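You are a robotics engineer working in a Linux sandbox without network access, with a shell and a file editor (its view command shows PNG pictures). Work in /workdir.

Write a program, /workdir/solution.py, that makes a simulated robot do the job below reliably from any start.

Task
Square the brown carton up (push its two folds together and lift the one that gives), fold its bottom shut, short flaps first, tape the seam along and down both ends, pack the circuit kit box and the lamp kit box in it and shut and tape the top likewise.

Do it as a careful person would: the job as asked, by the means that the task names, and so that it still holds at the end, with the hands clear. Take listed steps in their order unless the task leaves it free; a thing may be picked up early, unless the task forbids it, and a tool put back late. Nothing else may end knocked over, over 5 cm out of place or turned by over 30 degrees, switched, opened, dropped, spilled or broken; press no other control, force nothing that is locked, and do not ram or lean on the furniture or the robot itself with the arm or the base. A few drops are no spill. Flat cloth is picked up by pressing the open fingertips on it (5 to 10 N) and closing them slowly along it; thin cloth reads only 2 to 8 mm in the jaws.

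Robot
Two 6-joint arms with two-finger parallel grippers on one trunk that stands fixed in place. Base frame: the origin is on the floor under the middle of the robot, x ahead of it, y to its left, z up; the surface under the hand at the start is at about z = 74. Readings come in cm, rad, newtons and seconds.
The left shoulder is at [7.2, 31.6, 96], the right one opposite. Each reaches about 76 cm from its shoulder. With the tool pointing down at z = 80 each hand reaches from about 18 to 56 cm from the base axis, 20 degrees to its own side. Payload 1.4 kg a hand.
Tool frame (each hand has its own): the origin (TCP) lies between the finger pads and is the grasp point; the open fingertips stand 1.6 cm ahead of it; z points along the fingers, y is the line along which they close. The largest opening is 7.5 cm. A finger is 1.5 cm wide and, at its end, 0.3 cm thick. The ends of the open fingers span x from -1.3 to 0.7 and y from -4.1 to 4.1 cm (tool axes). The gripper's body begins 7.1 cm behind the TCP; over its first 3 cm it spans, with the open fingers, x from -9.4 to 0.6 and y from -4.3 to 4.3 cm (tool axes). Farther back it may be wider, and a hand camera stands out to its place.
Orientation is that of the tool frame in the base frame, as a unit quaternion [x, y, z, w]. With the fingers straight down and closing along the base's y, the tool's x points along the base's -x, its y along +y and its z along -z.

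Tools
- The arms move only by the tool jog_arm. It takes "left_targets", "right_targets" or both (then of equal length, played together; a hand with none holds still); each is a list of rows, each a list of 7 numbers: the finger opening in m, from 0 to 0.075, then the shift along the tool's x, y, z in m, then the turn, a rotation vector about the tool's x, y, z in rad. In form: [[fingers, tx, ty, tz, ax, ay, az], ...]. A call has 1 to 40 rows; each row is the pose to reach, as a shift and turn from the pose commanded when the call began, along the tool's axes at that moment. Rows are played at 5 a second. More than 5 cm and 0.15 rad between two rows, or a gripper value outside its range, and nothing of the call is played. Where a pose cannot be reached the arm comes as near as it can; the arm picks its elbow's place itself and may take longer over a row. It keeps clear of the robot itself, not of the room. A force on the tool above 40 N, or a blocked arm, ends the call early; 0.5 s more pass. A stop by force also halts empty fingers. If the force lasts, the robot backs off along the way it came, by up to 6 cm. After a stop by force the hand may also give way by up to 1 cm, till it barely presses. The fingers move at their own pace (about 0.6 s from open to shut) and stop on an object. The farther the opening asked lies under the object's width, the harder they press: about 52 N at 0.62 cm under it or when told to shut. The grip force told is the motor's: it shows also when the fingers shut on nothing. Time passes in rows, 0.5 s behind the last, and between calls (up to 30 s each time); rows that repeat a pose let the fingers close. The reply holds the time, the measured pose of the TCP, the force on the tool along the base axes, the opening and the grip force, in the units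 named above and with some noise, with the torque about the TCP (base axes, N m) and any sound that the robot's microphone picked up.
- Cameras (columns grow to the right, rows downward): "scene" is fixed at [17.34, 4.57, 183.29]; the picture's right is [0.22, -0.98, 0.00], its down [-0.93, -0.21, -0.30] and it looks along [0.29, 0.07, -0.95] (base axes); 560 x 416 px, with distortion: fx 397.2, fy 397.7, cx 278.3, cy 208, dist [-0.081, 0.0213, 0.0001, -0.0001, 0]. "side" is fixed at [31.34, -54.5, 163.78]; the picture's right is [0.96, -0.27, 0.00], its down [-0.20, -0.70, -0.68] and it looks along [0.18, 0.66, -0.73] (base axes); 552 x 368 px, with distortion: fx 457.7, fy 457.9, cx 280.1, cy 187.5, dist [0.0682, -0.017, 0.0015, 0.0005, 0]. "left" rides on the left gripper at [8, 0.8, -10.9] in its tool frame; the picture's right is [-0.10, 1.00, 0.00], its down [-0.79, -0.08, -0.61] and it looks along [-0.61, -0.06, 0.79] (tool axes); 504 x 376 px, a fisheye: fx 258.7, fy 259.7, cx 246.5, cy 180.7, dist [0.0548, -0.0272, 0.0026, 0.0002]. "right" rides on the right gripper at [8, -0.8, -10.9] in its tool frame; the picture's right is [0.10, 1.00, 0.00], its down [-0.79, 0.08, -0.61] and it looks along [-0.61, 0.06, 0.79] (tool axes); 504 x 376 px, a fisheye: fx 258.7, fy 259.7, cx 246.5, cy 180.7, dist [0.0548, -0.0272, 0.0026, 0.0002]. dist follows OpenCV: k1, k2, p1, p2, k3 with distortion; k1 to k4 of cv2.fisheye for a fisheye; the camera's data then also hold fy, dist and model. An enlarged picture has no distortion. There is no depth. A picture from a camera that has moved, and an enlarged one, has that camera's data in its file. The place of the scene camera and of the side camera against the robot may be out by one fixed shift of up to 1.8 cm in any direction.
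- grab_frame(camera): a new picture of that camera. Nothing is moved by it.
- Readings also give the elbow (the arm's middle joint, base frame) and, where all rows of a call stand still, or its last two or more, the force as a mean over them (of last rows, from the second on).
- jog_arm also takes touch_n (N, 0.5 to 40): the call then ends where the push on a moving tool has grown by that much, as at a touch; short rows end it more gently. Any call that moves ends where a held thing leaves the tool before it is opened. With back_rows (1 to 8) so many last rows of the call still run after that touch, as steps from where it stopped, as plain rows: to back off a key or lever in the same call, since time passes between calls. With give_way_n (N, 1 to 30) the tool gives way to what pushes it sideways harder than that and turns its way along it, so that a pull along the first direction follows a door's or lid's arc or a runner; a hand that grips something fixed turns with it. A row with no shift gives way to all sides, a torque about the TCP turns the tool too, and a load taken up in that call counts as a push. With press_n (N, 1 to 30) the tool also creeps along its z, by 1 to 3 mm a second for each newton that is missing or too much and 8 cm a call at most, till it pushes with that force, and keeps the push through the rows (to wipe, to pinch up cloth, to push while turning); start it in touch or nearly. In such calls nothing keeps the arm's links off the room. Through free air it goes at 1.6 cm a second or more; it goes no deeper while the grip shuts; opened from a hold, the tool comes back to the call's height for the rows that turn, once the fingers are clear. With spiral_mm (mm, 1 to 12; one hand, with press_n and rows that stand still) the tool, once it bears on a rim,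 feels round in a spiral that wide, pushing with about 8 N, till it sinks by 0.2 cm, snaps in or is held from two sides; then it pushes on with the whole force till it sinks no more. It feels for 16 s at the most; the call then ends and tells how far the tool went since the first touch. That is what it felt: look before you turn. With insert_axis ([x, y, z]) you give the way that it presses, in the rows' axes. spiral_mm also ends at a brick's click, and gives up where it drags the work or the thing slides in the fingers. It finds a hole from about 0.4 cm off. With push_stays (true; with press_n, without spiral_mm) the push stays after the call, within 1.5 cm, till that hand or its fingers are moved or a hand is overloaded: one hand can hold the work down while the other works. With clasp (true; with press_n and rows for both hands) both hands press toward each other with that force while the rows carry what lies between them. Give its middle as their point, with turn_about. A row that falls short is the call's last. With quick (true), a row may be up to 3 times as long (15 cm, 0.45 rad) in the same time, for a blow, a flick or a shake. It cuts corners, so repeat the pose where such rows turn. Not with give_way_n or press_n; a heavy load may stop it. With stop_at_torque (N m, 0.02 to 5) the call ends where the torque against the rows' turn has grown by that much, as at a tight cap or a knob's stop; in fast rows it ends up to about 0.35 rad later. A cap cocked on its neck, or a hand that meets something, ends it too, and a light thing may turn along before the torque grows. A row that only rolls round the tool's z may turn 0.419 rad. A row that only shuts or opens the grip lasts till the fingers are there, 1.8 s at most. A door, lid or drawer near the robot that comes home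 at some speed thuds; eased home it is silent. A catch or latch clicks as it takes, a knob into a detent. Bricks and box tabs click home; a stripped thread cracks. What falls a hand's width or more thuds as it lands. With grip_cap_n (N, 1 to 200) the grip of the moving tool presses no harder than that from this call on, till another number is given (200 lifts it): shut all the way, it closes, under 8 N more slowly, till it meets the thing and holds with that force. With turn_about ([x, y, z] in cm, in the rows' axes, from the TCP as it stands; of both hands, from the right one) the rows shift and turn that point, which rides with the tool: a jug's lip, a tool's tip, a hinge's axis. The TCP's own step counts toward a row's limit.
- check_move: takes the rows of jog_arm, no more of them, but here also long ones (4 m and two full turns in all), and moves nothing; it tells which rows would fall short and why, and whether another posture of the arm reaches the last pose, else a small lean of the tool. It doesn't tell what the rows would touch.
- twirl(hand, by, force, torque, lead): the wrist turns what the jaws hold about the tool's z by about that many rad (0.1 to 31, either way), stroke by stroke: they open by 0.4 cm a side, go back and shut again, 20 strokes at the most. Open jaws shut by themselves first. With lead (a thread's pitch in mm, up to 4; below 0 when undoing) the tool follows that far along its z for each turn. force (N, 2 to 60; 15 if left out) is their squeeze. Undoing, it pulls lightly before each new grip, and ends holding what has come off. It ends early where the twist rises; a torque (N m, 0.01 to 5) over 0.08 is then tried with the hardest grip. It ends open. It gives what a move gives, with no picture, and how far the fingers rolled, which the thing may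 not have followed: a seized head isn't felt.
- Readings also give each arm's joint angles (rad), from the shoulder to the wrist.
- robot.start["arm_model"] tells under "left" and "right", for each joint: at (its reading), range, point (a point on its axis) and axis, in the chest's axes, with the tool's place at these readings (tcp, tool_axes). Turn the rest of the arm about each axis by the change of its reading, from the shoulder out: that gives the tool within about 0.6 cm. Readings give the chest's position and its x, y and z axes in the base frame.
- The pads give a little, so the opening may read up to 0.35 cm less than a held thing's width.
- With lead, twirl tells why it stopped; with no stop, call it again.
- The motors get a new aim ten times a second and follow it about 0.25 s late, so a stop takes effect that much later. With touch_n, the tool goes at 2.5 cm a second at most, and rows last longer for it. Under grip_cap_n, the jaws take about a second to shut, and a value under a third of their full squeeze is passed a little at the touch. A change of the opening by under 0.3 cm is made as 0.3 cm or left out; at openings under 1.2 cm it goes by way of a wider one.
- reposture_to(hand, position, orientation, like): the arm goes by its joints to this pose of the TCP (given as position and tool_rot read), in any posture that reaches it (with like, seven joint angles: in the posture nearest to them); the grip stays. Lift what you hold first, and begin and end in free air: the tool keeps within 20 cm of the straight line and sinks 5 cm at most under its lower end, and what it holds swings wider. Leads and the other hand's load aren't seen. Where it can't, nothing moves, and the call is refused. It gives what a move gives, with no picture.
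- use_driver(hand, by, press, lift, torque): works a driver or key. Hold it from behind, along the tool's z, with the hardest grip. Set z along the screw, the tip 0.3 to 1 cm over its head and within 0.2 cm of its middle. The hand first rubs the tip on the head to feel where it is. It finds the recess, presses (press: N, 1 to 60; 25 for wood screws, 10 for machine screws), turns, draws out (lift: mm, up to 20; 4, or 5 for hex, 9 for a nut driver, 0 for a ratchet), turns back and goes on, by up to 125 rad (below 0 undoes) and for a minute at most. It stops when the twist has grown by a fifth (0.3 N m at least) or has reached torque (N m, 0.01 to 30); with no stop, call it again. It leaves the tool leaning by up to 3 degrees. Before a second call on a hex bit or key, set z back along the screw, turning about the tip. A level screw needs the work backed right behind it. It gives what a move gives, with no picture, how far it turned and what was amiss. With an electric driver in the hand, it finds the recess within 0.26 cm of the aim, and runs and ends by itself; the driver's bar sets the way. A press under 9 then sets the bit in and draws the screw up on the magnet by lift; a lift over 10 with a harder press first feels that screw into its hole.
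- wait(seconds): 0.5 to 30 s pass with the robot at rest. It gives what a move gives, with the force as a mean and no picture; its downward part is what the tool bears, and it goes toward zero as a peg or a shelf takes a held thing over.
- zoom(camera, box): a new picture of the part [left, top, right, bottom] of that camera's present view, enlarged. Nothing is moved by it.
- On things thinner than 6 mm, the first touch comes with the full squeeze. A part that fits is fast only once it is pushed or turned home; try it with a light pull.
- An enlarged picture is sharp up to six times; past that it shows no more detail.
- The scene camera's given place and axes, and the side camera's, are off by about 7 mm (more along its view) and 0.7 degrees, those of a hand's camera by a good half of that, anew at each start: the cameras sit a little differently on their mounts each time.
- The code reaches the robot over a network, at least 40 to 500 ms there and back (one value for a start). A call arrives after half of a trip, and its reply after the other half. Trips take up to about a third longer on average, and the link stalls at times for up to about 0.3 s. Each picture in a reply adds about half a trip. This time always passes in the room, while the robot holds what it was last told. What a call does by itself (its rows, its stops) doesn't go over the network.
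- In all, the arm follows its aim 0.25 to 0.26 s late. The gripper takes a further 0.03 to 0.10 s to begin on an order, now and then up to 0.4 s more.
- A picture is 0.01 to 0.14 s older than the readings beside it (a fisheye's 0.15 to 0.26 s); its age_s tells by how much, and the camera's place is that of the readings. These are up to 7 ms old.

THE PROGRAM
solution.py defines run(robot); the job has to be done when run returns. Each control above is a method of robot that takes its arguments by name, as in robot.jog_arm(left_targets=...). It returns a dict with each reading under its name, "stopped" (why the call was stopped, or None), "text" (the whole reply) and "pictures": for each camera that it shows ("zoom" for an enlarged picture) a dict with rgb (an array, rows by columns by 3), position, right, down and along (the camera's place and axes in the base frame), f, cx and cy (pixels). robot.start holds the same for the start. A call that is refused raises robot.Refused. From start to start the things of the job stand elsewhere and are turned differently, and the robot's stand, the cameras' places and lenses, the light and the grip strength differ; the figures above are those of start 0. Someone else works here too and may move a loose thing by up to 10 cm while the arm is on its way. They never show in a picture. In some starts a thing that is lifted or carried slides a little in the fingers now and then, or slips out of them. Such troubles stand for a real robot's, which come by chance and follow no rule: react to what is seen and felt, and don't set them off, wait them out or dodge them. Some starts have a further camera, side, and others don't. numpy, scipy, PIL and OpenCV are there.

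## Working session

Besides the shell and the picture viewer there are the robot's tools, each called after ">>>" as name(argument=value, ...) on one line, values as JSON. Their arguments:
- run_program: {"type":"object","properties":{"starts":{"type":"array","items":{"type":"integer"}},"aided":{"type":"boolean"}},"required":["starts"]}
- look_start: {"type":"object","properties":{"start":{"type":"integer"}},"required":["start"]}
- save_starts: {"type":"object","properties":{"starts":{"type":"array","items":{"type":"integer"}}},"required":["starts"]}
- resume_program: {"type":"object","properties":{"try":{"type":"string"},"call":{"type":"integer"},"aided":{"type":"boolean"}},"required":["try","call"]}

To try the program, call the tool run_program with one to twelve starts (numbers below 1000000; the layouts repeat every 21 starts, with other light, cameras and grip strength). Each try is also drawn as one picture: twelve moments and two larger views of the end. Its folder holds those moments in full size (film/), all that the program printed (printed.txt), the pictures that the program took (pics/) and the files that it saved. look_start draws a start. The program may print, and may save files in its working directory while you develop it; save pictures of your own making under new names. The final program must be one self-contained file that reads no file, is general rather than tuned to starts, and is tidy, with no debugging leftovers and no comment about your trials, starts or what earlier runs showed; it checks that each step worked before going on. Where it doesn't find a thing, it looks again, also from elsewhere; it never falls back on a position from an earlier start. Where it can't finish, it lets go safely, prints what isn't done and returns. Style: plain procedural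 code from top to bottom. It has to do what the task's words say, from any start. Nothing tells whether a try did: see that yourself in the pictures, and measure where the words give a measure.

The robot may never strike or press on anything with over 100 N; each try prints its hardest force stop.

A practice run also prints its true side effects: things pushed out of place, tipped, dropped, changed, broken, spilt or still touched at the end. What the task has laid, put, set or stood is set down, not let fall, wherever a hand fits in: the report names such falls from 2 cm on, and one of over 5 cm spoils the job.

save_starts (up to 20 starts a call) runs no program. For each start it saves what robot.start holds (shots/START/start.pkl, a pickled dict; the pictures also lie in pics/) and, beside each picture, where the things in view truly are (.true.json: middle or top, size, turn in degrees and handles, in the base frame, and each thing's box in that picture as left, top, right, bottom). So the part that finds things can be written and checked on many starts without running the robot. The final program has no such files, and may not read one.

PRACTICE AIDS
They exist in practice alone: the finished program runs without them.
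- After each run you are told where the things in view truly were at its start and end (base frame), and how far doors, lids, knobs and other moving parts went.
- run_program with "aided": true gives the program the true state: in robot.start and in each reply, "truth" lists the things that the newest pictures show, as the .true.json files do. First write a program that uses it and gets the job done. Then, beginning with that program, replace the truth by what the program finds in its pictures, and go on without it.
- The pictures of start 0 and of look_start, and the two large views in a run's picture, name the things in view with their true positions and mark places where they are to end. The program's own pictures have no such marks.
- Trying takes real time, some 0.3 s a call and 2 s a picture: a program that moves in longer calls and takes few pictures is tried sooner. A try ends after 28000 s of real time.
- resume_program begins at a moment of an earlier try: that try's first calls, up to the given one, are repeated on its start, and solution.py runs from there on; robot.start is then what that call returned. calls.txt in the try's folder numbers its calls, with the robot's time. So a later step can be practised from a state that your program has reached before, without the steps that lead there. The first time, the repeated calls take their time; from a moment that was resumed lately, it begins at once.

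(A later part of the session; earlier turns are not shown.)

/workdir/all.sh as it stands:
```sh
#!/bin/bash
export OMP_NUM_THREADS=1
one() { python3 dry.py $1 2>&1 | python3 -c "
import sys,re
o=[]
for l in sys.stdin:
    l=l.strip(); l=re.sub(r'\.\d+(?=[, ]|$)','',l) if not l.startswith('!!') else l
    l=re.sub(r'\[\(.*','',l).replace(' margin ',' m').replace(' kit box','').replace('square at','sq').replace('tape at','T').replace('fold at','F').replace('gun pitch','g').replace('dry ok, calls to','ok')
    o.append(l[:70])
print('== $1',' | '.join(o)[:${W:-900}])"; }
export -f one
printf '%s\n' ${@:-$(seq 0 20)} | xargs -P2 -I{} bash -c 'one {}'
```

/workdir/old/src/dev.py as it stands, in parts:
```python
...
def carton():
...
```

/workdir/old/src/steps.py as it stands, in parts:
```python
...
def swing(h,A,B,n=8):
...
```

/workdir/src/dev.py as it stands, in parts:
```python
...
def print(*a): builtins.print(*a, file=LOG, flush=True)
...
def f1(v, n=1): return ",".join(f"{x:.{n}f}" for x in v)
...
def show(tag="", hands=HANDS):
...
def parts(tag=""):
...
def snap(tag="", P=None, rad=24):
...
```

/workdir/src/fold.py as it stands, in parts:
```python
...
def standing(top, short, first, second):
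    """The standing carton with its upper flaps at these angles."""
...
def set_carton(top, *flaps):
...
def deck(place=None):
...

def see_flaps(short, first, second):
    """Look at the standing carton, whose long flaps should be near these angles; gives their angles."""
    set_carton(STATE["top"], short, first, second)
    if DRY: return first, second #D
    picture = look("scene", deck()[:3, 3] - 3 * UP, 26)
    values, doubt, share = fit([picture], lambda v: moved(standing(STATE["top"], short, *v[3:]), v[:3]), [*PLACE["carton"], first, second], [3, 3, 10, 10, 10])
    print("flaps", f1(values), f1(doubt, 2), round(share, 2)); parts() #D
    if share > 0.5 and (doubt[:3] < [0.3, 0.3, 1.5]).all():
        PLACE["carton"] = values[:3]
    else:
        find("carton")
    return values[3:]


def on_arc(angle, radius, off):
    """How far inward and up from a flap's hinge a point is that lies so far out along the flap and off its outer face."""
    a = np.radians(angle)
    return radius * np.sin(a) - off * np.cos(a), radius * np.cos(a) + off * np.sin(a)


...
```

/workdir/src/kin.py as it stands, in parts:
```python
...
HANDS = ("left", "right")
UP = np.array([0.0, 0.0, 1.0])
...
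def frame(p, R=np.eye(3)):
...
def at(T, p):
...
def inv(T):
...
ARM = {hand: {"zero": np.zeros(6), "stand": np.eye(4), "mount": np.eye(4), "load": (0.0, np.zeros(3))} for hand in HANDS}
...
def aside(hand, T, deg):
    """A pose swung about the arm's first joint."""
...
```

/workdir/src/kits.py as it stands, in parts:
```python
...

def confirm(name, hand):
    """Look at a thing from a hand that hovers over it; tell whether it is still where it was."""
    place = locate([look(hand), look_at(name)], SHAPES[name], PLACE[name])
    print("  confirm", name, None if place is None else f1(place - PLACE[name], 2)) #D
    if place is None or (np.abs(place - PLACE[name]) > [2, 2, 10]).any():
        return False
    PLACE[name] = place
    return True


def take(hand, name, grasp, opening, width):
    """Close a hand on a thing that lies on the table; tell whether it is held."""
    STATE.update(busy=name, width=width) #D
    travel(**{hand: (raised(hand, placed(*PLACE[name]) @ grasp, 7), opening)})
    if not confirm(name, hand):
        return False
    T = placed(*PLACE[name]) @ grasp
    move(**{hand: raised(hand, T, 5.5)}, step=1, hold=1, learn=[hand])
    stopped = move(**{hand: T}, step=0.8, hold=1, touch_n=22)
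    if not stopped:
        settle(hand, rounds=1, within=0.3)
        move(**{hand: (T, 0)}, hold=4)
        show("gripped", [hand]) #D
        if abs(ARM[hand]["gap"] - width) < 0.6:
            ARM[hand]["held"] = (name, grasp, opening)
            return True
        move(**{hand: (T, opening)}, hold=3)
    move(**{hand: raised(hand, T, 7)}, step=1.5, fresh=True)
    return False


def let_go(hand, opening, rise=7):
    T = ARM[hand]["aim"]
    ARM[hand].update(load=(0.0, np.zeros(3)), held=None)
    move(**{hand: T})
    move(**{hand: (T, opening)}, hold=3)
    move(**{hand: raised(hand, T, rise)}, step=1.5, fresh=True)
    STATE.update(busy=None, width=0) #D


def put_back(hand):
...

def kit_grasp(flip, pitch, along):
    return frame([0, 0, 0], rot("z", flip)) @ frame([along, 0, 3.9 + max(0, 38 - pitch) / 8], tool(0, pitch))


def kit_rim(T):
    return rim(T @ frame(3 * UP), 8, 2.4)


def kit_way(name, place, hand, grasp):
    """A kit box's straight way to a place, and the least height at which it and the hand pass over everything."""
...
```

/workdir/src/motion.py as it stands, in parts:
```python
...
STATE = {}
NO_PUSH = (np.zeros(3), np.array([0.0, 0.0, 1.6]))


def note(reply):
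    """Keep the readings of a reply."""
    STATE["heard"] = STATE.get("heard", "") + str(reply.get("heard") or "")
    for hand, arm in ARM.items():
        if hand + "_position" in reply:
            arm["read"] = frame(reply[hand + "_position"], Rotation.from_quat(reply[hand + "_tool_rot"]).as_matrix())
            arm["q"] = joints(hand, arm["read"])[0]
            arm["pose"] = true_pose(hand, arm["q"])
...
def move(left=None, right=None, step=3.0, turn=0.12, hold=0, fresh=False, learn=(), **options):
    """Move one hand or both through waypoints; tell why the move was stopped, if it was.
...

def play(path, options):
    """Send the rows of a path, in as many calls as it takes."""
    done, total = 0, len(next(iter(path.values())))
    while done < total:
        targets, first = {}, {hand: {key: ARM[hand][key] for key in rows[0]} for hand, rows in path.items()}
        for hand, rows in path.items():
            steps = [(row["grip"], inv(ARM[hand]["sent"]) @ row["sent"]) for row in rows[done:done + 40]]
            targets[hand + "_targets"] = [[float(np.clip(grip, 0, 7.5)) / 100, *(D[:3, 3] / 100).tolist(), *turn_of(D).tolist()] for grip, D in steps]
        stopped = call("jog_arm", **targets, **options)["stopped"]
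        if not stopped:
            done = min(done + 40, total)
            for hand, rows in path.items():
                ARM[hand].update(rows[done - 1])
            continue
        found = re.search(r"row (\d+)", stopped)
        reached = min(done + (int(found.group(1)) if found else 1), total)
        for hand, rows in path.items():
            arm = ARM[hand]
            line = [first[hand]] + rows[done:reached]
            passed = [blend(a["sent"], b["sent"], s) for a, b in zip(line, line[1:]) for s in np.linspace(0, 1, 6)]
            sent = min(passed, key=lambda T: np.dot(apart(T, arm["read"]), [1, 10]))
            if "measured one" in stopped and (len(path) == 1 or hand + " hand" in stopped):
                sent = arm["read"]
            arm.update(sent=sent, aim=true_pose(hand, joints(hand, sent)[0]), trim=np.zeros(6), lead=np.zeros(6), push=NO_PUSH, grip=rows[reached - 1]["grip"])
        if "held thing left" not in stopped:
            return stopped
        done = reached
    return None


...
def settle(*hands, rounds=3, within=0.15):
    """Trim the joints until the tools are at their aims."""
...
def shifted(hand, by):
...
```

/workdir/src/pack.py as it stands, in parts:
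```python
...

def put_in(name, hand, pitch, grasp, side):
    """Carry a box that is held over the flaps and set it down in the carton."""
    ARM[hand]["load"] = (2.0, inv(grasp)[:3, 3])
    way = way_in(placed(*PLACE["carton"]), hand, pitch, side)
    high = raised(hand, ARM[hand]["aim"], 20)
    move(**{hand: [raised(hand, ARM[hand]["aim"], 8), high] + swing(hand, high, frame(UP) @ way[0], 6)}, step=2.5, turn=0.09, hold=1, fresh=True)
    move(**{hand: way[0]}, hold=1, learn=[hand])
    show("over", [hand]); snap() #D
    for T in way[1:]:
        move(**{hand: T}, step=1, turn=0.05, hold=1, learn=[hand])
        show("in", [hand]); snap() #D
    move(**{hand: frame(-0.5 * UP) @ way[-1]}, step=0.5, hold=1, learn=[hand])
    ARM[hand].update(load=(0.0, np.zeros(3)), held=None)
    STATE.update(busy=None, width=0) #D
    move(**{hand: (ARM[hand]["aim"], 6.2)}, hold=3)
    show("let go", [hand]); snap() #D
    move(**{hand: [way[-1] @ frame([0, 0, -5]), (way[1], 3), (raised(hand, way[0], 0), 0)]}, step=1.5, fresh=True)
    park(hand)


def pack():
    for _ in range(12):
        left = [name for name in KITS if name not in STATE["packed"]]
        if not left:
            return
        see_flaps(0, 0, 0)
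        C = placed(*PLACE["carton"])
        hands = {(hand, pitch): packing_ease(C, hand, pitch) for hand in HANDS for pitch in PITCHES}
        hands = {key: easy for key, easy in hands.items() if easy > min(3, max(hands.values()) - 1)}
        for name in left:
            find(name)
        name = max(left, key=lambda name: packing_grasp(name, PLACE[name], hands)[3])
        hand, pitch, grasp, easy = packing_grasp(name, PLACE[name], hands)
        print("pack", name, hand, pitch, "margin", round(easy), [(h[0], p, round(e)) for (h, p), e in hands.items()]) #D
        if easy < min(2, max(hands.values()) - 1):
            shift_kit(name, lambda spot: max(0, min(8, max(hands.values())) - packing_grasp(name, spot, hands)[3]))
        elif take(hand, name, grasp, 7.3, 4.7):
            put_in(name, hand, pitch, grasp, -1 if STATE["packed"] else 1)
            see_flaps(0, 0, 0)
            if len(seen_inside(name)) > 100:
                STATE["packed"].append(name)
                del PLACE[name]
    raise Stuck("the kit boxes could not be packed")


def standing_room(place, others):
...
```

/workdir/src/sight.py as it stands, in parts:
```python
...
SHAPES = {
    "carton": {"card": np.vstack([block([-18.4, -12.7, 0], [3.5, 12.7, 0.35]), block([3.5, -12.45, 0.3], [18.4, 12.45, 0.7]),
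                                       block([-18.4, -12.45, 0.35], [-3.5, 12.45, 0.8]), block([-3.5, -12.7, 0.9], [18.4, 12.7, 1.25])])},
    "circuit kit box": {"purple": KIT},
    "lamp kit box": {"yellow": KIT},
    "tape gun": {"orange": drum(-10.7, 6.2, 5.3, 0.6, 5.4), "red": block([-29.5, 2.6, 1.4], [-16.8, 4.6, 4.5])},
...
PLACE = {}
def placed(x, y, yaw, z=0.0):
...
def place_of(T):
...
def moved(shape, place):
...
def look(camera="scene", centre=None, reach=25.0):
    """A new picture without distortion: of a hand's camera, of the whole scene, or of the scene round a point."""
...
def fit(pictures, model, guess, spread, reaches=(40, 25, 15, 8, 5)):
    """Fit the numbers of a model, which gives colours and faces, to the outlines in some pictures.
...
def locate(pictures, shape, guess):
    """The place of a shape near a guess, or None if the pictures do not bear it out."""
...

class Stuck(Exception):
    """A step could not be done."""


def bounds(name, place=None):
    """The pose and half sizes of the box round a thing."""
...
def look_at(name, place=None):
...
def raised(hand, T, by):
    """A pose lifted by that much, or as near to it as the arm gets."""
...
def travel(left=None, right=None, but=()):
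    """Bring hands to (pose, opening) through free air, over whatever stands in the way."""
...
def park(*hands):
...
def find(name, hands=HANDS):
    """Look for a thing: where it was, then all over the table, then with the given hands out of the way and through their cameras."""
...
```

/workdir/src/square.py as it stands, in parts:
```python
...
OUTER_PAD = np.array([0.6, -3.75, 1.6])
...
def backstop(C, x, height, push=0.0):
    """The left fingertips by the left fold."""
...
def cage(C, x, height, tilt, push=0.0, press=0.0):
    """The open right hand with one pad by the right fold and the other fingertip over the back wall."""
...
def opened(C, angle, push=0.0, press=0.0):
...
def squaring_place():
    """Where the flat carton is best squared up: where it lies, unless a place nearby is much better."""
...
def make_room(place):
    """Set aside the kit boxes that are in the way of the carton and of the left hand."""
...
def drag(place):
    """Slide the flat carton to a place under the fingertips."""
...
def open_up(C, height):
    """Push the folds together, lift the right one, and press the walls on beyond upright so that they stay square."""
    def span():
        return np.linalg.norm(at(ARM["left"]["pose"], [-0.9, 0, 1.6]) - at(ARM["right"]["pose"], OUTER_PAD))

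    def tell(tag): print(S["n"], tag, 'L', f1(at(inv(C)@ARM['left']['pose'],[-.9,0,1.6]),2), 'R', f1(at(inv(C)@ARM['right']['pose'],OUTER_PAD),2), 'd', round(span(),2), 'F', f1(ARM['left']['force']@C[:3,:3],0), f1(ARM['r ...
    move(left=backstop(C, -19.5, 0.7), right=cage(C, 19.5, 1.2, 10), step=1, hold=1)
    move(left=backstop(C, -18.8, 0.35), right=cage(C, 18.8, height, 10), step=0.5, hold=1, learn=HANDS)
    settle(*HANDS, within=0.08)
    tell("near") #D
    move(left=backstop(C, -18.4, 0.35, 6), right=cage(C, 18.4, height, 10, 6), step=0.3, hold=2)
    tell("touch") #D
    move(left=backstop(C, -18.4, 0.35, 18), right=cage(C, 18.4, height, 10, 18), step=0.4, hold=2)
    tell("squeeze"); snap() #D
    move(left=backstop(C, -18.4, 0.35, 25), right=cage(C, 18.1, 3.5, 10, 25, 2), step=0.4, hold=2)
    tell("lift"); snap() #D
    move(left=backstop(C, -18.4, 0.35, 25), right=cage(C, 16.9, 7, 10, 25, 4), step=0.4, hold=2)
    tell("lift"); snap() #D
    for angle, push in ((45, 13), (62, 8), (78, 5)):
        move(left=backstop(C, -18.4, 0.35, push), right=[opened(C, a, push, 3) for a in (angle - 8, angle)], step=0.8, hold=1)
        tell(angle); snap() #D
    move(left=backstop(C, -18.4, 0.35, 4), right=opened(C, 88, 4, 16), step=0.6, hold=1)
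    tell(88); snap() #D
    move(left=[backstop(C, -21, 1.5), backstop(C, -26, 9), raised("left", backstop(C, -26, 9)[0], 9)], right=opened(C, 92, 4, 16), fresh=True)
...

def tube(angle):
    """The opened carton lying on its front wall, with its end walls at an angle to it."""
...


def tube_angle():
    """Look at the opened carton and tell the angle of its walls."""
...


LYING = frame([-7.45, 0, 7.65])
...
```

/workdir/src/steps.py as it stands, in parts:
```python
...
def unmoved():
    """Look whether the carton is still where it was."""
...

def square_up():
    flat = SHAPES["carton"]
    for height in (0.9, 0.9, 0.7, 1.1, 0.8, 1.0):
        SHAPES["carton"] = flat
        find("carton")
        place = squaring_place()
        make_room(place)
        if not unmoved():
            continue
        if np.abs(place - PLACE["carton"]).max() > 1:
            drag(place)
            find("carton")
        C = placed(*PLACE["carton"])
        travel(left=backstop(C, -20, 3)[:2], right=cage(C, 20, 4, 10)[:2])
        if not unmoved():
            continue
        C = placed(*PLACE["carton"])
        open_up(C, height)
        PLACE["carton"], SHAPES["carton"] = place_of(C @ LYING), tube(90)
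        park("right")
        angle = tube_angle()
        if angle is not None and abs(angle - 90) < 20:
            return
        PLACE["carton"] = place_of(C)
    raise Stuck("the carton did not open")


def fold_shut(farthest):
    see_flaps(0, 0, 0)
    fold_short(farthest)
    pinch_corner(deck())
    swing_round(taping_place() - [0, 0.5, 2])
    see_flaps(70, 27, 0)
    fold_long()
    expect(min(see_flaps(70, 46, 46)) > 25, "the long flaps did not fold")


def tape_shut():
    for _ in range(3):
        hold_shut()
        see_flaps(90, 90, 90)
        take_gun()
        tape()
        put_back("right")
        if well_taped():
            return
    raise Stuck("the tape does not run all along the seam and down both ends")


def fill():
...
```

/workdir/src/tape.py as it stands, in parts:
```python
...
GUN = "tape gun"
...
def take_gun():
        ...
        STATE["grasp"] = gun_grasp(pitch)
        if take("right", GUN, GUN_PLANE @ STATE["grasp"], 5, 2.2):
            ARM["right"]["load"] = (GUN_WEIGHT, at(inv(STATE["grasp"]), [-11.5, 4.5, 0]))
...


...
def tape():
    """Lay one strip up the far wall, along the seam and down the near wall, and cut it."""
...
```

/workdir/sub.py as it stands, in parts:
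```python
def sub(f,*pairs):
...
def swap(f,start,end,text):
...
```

```bash
cd /workdir && cat sub.py | head -30; cat > t2.py <<'E'
from sub import *
sub('motion.py',
('''NO_PUSH = (np.zeros(3), np.array([0.0, 0.0, 1.6]))
''','''NO_PUSH = (np.zeros(3), np.array([0.0, 0.0, 1.6]))


class Stuck(Exception):
    """A step could not be done."""


class Dropped(Stuck):
    """A thing has left the hand that carried it."""
'''),
('''        if not stopped:
            done = min(done + 40, total)
            for hand, rows in path.items():
                ARM[hand].update(rows[done - 1])
            continue
''','''        if not stopped:
            done = min(done + 40, total)
            for hand, rows in path.items():
                ARM[hand].update(rows[done - 1])
            check_loads("")
            continue
'''),
('''        if "held thing left" not in stopped:
''','''        check_loads(stopped)
        if "held thing left" not in stopped:
'''),
('''def play(path, options):''','''def check_loads(stopped):
    for hand, arm in ARM.items():
        if arm.get("held") and (arm["gap"] < 1 or f"({hand} hand): the held thing left" in stopped):
            name = arm["held"]["name"]
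            arm.update(held=None, load=(0.0, np.zeros(3)))
            raise Dropped(f"the {name} slipped out of the fingers")


def play(path, options):'''))
sub('sight.py',('''class Stuck(Exception):
    """A step could not be done."""


''',''))
swap('kits.py','def confirm(','def kit_grasp(','''def confirm(name, hand):
    """Look at a thing from a hand that hovers over it; tell whether it is still where it was."""
    seen = [locate([picture], SHAPES[name], PLACE[name]) for picture in (look_at(name), look(hand))]
    print("  confirm", name, *(None if place is None else f1(place - PLACE[name], 2) for place in seen)) #D
    seen = [place for place in seen if place is not None]
    if not seen or (np.abs(seen - PLACE[name]) > [2, 2, 10]).any():
        return False
    PLACE[name] = seen[-1]
    return True


def take(hand, name, grasp, opening, width, squeeze):
    """Close a hand on a thing that lies on the table; tell whether it is held."""
    STATE.update(busy=name, width=width) #D
    travel(**{hand: (raised(hand, placed(*PLACE[name]) @ grasp, 7), opening)})
    if not confirm(name, hand):
        return False
    T = placed(*PLACE[name]) @ grasp
    move(**{hand: raised(hand, T, 5.5)}, step=1, hold=1, learn=[hand])
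    stopped = move(**{hand: T}, step=0.8, hold=1, touch_n=22)
    if not stopped:
        settle(hand, rounds=1, within=0.3)
        move(**{hand: (T, 0)}, hold=6, grip_cap_n=squeeze)
        show("gripped", [hand]) #D
        if abs(ARM[hand]["gap"] - width) < 0.6:
            ARM[hand]["held"] = {"name": name, "grasp": grasp, "opening": opening}
            return True
        move(**{hand: (T, opening)}, hold=3)
    move(**{hand: raised(hand, T, 7)}, step=1.5, fresh=True, grip_cap_n=200)
    return False


def let_go(hand, opening, rise=7):
    T = ARM[hand]["aim"]
    ARM[hand].update(load=(0.0, np.zeros(3)), held=None)
    move(**{hand: T})
    move(**{hand: (T, opening)}, hold=3)
    move(**{hand: raised(hand, T, rise)}, step=1.5, fresh=True, grip_cap_n=200)
    STATE.update(busy=None, width=0) #D


def put_back(hand, place=None):
    """Set down what a hand holds at a place, or else where it was taken from."""
    held = ARM[hand]["held"]
    place = PLACE[held["name"]] if place is None else place
    P = placed(*place) @ held["grasp"]
    move(**{hand: swing(hand, ARM[hand]["aim"], raised(hand, P, 14)) + [frame(2.5 * UP) @ P]}, hold=1, fresh=True)
    settle(hand, rounds=2)
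    move(**{hand: frame(-0.2 * UP) @ P}, step=0.5, hold=1)
    let_go(hand, held["opening"], 12)
    PLACE[held["name"]] = place


def after_drop(hand):
    """Take a hand that has lost its load up and away, without closing it on anything."""
    print("DROPPED", S["n"], f1(ARM[hand]["pose"][:3, 3])) #D
    move(**{hand: (raised(hand, ARM[hand]["aim"], 8), 6)}, step=1.5, fresh=True, grip_cap_n=200)
    STATE.update(busy=None, width=0) #D
    park(hand)


''')
swap('kits.py','    if take(hand, name, grasp, 7.3, 4.7):','    park(hand)\n' if False else None,'') if False else None
sub('kits.py',('''    if take(hand, name, grasp, 7.3, 4.7):
        way, height = kit_way(name, place, hand, grasp)
        ARM[hand]["load"] = (2.0, inv(grasp)[:3, 3])
        move(**{hand: [raised(hand, T @ grasp, height) for T in way] + [raised(hand, way[-1] @ grasp, 1.2)]}, step=2, hold=1, fresh=True)
        show("carried", [hand]) #D
        move(**{hand: raised(hand, way[-1] @ grasp, -0.1)}, step=0.5, hold=1, learn=[hand])
        let_go(hand, 7.3)
        PLACE[name] = place
    park(hand)''','''    if take_kit(hand, name, grasp):
        way, height = kit_way(name, place, hand, grasp)
        try:
            move(**{hand: [raised(hand, T @ grasp, height) for T in way] + [raised(hand, way[-1] @ grasp, 1.2)]}, step=2, hold=1, fresh=True)
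            show("carried", [hand]) #D
            move(**{hand: raised(hand, way[-1] @ grasp, -0.1)}, step=0.5, hold=1, learn=[hand])
            let_go(hand, 7.3)
            PLACE[name] = place
        except Dropped:
            after_drop(hand)
    park(hand)
    find(name)'''),
('''def kit_rim(T):''','''def take_kit(hand, name, grasp):
    """Grip a kit box, gently enough not to crush it; tell whether it is held."""
    if take(hand, name, grasp, 7.3, 4.7, 30):
        ARM[hand]["load"] = (2.0, inv(grasp)[:3, 3])
    return bool(ARM[hand].get("held"))


def kit_rim(T):'''))
sub('pack.py',('''    ARM[hand]["load"] = (2.0, inv(grasp)[:3, 3])
''',''),
('def put_in(name, hand, pitch, grasp, side):','def put_in(hand, pitch, side):'),
('''(raised(hand, way[0], 0), 0)]}, step=1.5, fresh=True)''','''(way[0], 0)]}, step=1.5, fresh=True, grip_cap_n=200)'''),
('''        elif take(hand, name, grasp, 7.3, 4.7):
            put_in(name, hand, pitch, grasp, -1 if STATE["packed"] else 1)
''','''        elif take_kit(hand, name, grasp):
            try:
                put_in(hand, pitch, -1 if STATE["packed"] else 1)
            except Dropped:
                after_drop(hand)
'''))
sub('tape.py',('STATE["grasp"], 5, 2.2):','STATE["grasp"], 5, 2.2, 200):\n            STATE.setdefault("home", PLACE[GUN])'),
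('''    see_flaps(90, 90, 90)
    seen =''','''    if min(see_flaps(90, (90, 90), (46, 46))) < 70:
        return False
    seen ='''))
swap('fold.py','def see_flaps(','def on_arc(','''def see_flaps(short, *guesses):
    """Look at the standing carton, whose long flaps should be near one of these pairs of angles; gives their angles."""
    set_carton(STATE["top"], short, *guesses[0])
    if DRY: return guesses[0] #D
    for _ in range(2):
        picture = look("scene", deck()[:3, 3] - 3 * UP, 26)
        fits = [fit([picture], lambda v: moved(standing(STATE["top"], short, *v[3:]), v[:3]), [*PLACE["carton"], *guess], [3, 3, 10, 10, 10]) for guess in guesses]
        values, doubt, share = max(fits, key=lambda f: f[2])
        print("flaps", f1(values), f1(doubt, 2), round(share, 2)); parts() #D
        if share > 0.5 and (doubt[:3] < [0.3, 0.3, 1.5]).all():
            PLACE["carton"] = values[:3]
            set_carton(STATE["top"], short, *np.clip(values[3:], 0, 90))
            break
        find("carton")
    return values[3:]


''')
import re
for f in ('pack.py','steps.py'):
    s=open('src/'+f).read(); s=re.sub(r'see_flaps\((\d+), (\d+), (\d+)\)',r'see_flaps(\1, (\2, \3))',s); open('src/'+f,'w').write(s)
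sub('steps.py',('''        take_gun()
        tape()
        put_back("right")
''','''        try:
            take_gun()
            tape()
            put_back("right", STATE["home"])
        except Dropped:
            after_drop("right")
            move(left=raised("left", ARM["left"]["aim"], 8), step=1.5, fresh=True)
'''),('''def tape_shut():
    for _ in range(3):''','''def tape_shut():
    for _ in range(4):'''))
swap('square.py','    for angle, push in ((45, 13), (62, 8), (78, 5)):','def tube(','''

def lean_over(C, start, seconds):
    """Press the walls on beyond upright and keep them there a while, so that they spring back to square."""
    def tell(tag): print(S["n"], tag, 'L', f1(at(inv(C)@ARM['left']['pose'],[-.9,0,1.6]),2), 'R', f1(at(inv(C)@ARM['right']['pose'],OUTER_PAD),2), 'F', f1(ARM['left']['force']@C[:3,:3],0), f1(ARM['right']['force']@C[:3,:3],0)) #D
    for angle, push in ((45, 13), (62, 8), (78, 5)):
        if angle > start + 8:
            move(left=backstop(C, -18.4, 0.35, push), right=[opened(C, a, push, 3) for a in (angle - 8, angle)], step=0.8, hold=1)
            tell(angle); snap() #D
    move(left=backstop(C, -18.4, 0.35, 4), right=opened(C, 88, 4, 16), step=0.6, hold=1)
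    tell(88); snap() #D
    away = backstop(C, -26, 9)[0]
    move(left=[backstop(C, -21, 1.5), away] + swing("left", away, aside("left", raised("left", away, 9), 25), 3), fresh=True)
    tell("left"); snap() #D
    for angle, rows in ((112, 2), (135, int(5 * seconds))):
        move(right=[opened(C, a, 4, 12) for a in (angle - 11, angle)], step=0.8, hold=rows)
        tell(angle); snap() #D
    move(right=[frame(0.04 * (135 - a) * UP) @ opened(C, a)[0] for a in (125, 110, 95, 85)], step=0.6, fresh=True)
    move(right=shifted("right", 5 * UP + 3 * C[:3, 0]))
    snap("end") #D


def take_hold(C, angle):
    """Bring both hands to the half-opened carton."""
    travel(left=backstop(C, -21, 3)[:2], right=(frame(4 * UP + 2 * C[:3, 0]) @ opened(C, angle)[0], 7.5))
    move(left=backstop(C, -19.5, 0.7), right=frame(UP + C[:3, 0]) @ opened(C, angle)[0], step=1, hold=1, learn=HANDS)
    move(left=backstop(C, -18.6, 0.35), right=opened(C, angle), step=0.5, hold=1, learn=HANDS)


''')
sub('square.py',('''"""Push the folds together, lift the right one, and press the walls on beyond upright so that they stay square."""''','''"""Push the folds together and lift the right one."""'''))
swap('square.py','def tube_angle(','LYING =','''def wall_angle():
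    """Look at the carton that lies on its front wall, and tell how far it is open; 0 if it lies flat."""
    if DRY: S["opens"] = S.get("opens", 0) + 1; PLACE["carton"], SHAPES["carton"] = PLACE["carton"], tube(88); return [60, 88][S["opens"] > 1 or not os.environ.get("TWICE")] #D
    picture = look("scene", placed(*PLACE["carton"], 7)[:3, 3], 30)
    fits = [fit([picture], lambda v: moved(tube(v[3]), v[:3]), [*PLACE["carton"], angle], [3, 3, 10, 15]) for angle in (90, 65, 40, 20)]
    values, doubt, share = max(fits, key=lambda f: f[2] * (f[1][:2].max() < 1.2))
    print("tube", f1(values), f1(doubt, 2), round(share, 2)) #D
    if share < 0.6 or values[3] < 12:
        return 0
    PLACE["carton"], SHAPES["carton"] = values[:3], tube(values[3])
    return values[3]


''')
swap('steps.py','def square_up(','def fold_shut(','''def square_up():
    flat, angle = SHAPES["carton"], 0
    for height in (0.9, 0.9, 0.7, 1.1, 0.8, 1.0, 0.9):
        if angle:
            C = placed(*PLACE["carton"]) @ inv(LYING)
            take_hold(C, angle)
        else:
            SHAPES["carton"] = flat
            find("carton")
            place = squaring_place()
            make_room(place)
            if not unmoved():
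                continue
            if np.abs(place - PLACE["carton"]).max() > 1:
                drag(place)
                find("carton")
            C = placed(*PLACE["carton"])
            travel(left=backstop(C, -20, 3)[:2], right=cage(C, 20, 4, 10)[:2])
            if not unmoved():
                continue
            C = placed(*PLACE["carton"])
            open_up(C, height)
        lean_over(C, angle, 2.2)
        PLACE["carton"], SHAPES["carton"] = place_of(C @ LYING), tube(90)
        park(*HANDS)
        angle = wall_angle()
        if angle > 85:
            return
        if not angle:
            PLACE["carton"] = place_of(C)
    raise Stuck("the carton did not open")


''')
E
python3 t2.py && NODRY=1 ./mk.sh none.py && W=400 ./all.sh 1 4 && TWICE=1 W=400 ./all.sh 2 16; cat dry.py | head -60
```

```text
def sub(f,*pairs):
    f='/workdir/src/'+f; s=open(f).read()
    for a,b in pairs:
        assert s.count(a)==1,(f,a,s.count(a)); s=s.replace(a,b)
    open(f,'w').write(s)
def swap(f,start,end,text):
    f='/workdir/src/'+f; s=open(f).read(); a=s.index(start); b=s.index(end,a+1) if end else len(s)
    open(f,'w').write(s[:a]+text+s[b:])
import runpy,numpy as np,pickle,json,glob,os,sys,builtins
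d='/tmp/dry'+sys.argv[1]; os.makedirs(d,exist_ok=True); os.chdir(d); open('log.txt','w').close(); open('states.pkl','w').close()
os.environ["DRY"]=sys.argv[1]; g={}; exec(open('/workdir/solution.py').read(),g)
st=sys.argv[1]
start=pickle.load(open(f'/workdir/shots/{st}/start.pkl','rb'))
start['truth']=[t for f in glob.glob(f'/workdir/shots/{st}/pics/*.true.json') for t in json.load(open(f))['things']]
class Fake:
    class Refused(Exception): pass
    def __getattr__(s,n):
        def f(**k):
            out={}
            for h,a in g['ARM'].items():
                T=a['sent']; grip=k[h+'_targets'][-1][0]*100 if h+'_targets' in k else a['grip']
                if h+'_targets' in k:
                    rows=np.array([[0]*7]+k[h+'_targets']); Ds=[g['twist'](np.r_[r[1:4]*100,r[4:]]) for r in rows]; T=T@Ds[-1]
                    for A,B in zip(Ds,Ds[1:]):
                        d,an=g['apart'](A,B)
                        if d>5 or an>.15: builtins.print('!! row too long',g['S']['n'],h,round(d,1),round(an,2))
                out.update({h+'_position':T[:3,3],h+'_tool_rot':g['Rotation'].from_matrix(T[:3,:3]).as_quat(),h+'_finger_gap':grip if grip>.1 or not g['S'].get('width') else g['S']['width']})
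            return {**out,**{k:v for k,v in start.items() if 'joint' in k or 'force' in k},'stopped':None,'text':'','pictures':{**start['pictures'],'zoom':start['pictures']['scene']}}
        return f
r=Fake(); r.start=start
g['print']=lambda *a: builtins.print(*a) if str(a[0]).startswith(('!!','Stopped')) or 'margin' in map(str,a) else None
g['run'](r); builtins.print('dry ok, calls to',g['S']['n'])
```

```bash
cd /workdir && echo "true" >> mk.sh; NODRY=1 ./mk.sh none.py; W=500 ./all.sh 1 4; TWICE=1 W=500 ./all.sh 2 16
```

```text
== 4 sq 47,-7,-116 -> 48,-8,-114 m10 | shift circuit left 52,20,-151 -> 39,21,-170 m18 h 2 p 85 | drag ((-14, 3, 0), (14, -3, 0)) m12 | F 44,-2,-95 m12 | T 42,-10,-176,54 m12 | g 57 m10 | F 38,-6,-95 m12 | slide (-1, 60) m12 | pack circuit left 78 m12  | pack lamp left 68 m12  | F 38,-6,-95 m12 | T 43,-10,-168,54 m8 | g 57 m6 | ok 262
== 1 sq 53,-16,-59 -> 54,-14,-72 m10 | shift circuit left 51,13,169 -> 39,33,185 m15 h 8 p 85 | drag ((-14, -9, 0), (14, 9, 0)) m12 | F 44,-6,-95 m12 | T 42,-10,-176,54 m12 | g 57 m10 | F 40,-4,-95 m12 | slide (-1, 60) m12 | pack circuit left 78 m12  | pack lamp left 78 m12  | F 40,-4,-95 m12 | T 43,-10,-168,54 m8 | g 57 m6 | ok 261
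== 2 sq 46,-2,-104 -> 44,-2,-114 m12 | drag ((-14, -3, 0), (14, 3, 0)) m12 | !! [25] left m13.1 clear -1.3 [ 41.  -0. 102.  75.  -3.  41.] | !! [26] left m43.4 clear -3.6 [  0.  65.  81.  24. -41. -14.] | !! [27] left m45.5 clear -4.0 [ -1.  67.  83.  19. -41. -16.] | !! [28] left m46.9 clear -4.0 [ -2.  67.  84.  17. -41. -17.] | !! [29] left m47.0 clear -4.0 [ -2.  67.  84.  17. -41. -18.] | !! [30] left m25.5 clear -3.4 [ 31.  53.  65.  57. -42.  -6.] | F 43,4,-95 m12 | T 42,-10,-176,54 m12 | g 57
== 16 sq 44,-23,-117 -> 52,-20,-107 m9 | drag ((-14, -9, 0), (8, 9, 0)) m12 | !! [27] left m13.1 clear -1.3 [ 41.  -0. 102.  75.  -3.  41.] | !! [28] left m19.1 clear -3.6 [-20.  79.  58.  13. -32. -47.] | !! [29] left m18.7 clear -4.0 [-21.  79.  58.  13. -31. -48.] | !! [30] left m18.7 clear -4.0 [-21.  79.  58.  13. -31. -48.] | !! [31] left m18.7 clear -4.0 [-21.  79.  58.  13. -31. -48.] | !! [32] left m16.8 clear -3.4 [ 12.  59.  55.  40. -35. -39.] | F 46,-18,-105 m6 | !! [44] right m-4.4 clear
```

```bash
cd /workdir && sed -i 's/C = placed(\*PLACE\["carton"\]) @ inv(LYING)/C = placed(*PLACE["carton"], 7.65) @ inv(LYING)/' src/steps.py; NODRY=1 ./mk.sh none.py; TWICE=1 W=400 ./all.sh 2 16
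```

```text
== 2 sq 46,-2,-104 -> 44,-2,-114 m12 | drag ((-14, -3, 0), (14, 3, 0)) m12 | F 43,4,-95 m12 | T 42,-10,-176,54 m12 | g 57 m10 | F 38,-6,-95 m12 | slide (-1, 60) m12 | pack circuit left 78 m12  | pack lamp left 78 m12  | F 38,-6,-95 m12 | T 43,-10,-168,54 m8 | g 57 m6 | ok 261
== 16 sq 44,-23,-117 -> 52,-20,-107 m9 | drag ((-14, -9, 0), (8, 9, 0)) m12 | F 46,-18,-105 m6 | !! [44] right m-4.4 clear 20.6 [-11.  40.  44.  92.  45. -85.] | !! [45] right m-1.0 clear 22.0 [-11.  43.  38.  89.  45. -85.] | T 46,-18,-188,54 m4 | g 51 m11 | !! [98] left m-5.1 clear 14.7 [-39.  70.  14.  51. -22. -69.] | !! [118] left m-5.1 clear 14.7 [-39.  70.  14.  51. -22. -69.] | F 43,-8,-125 m-5 
```

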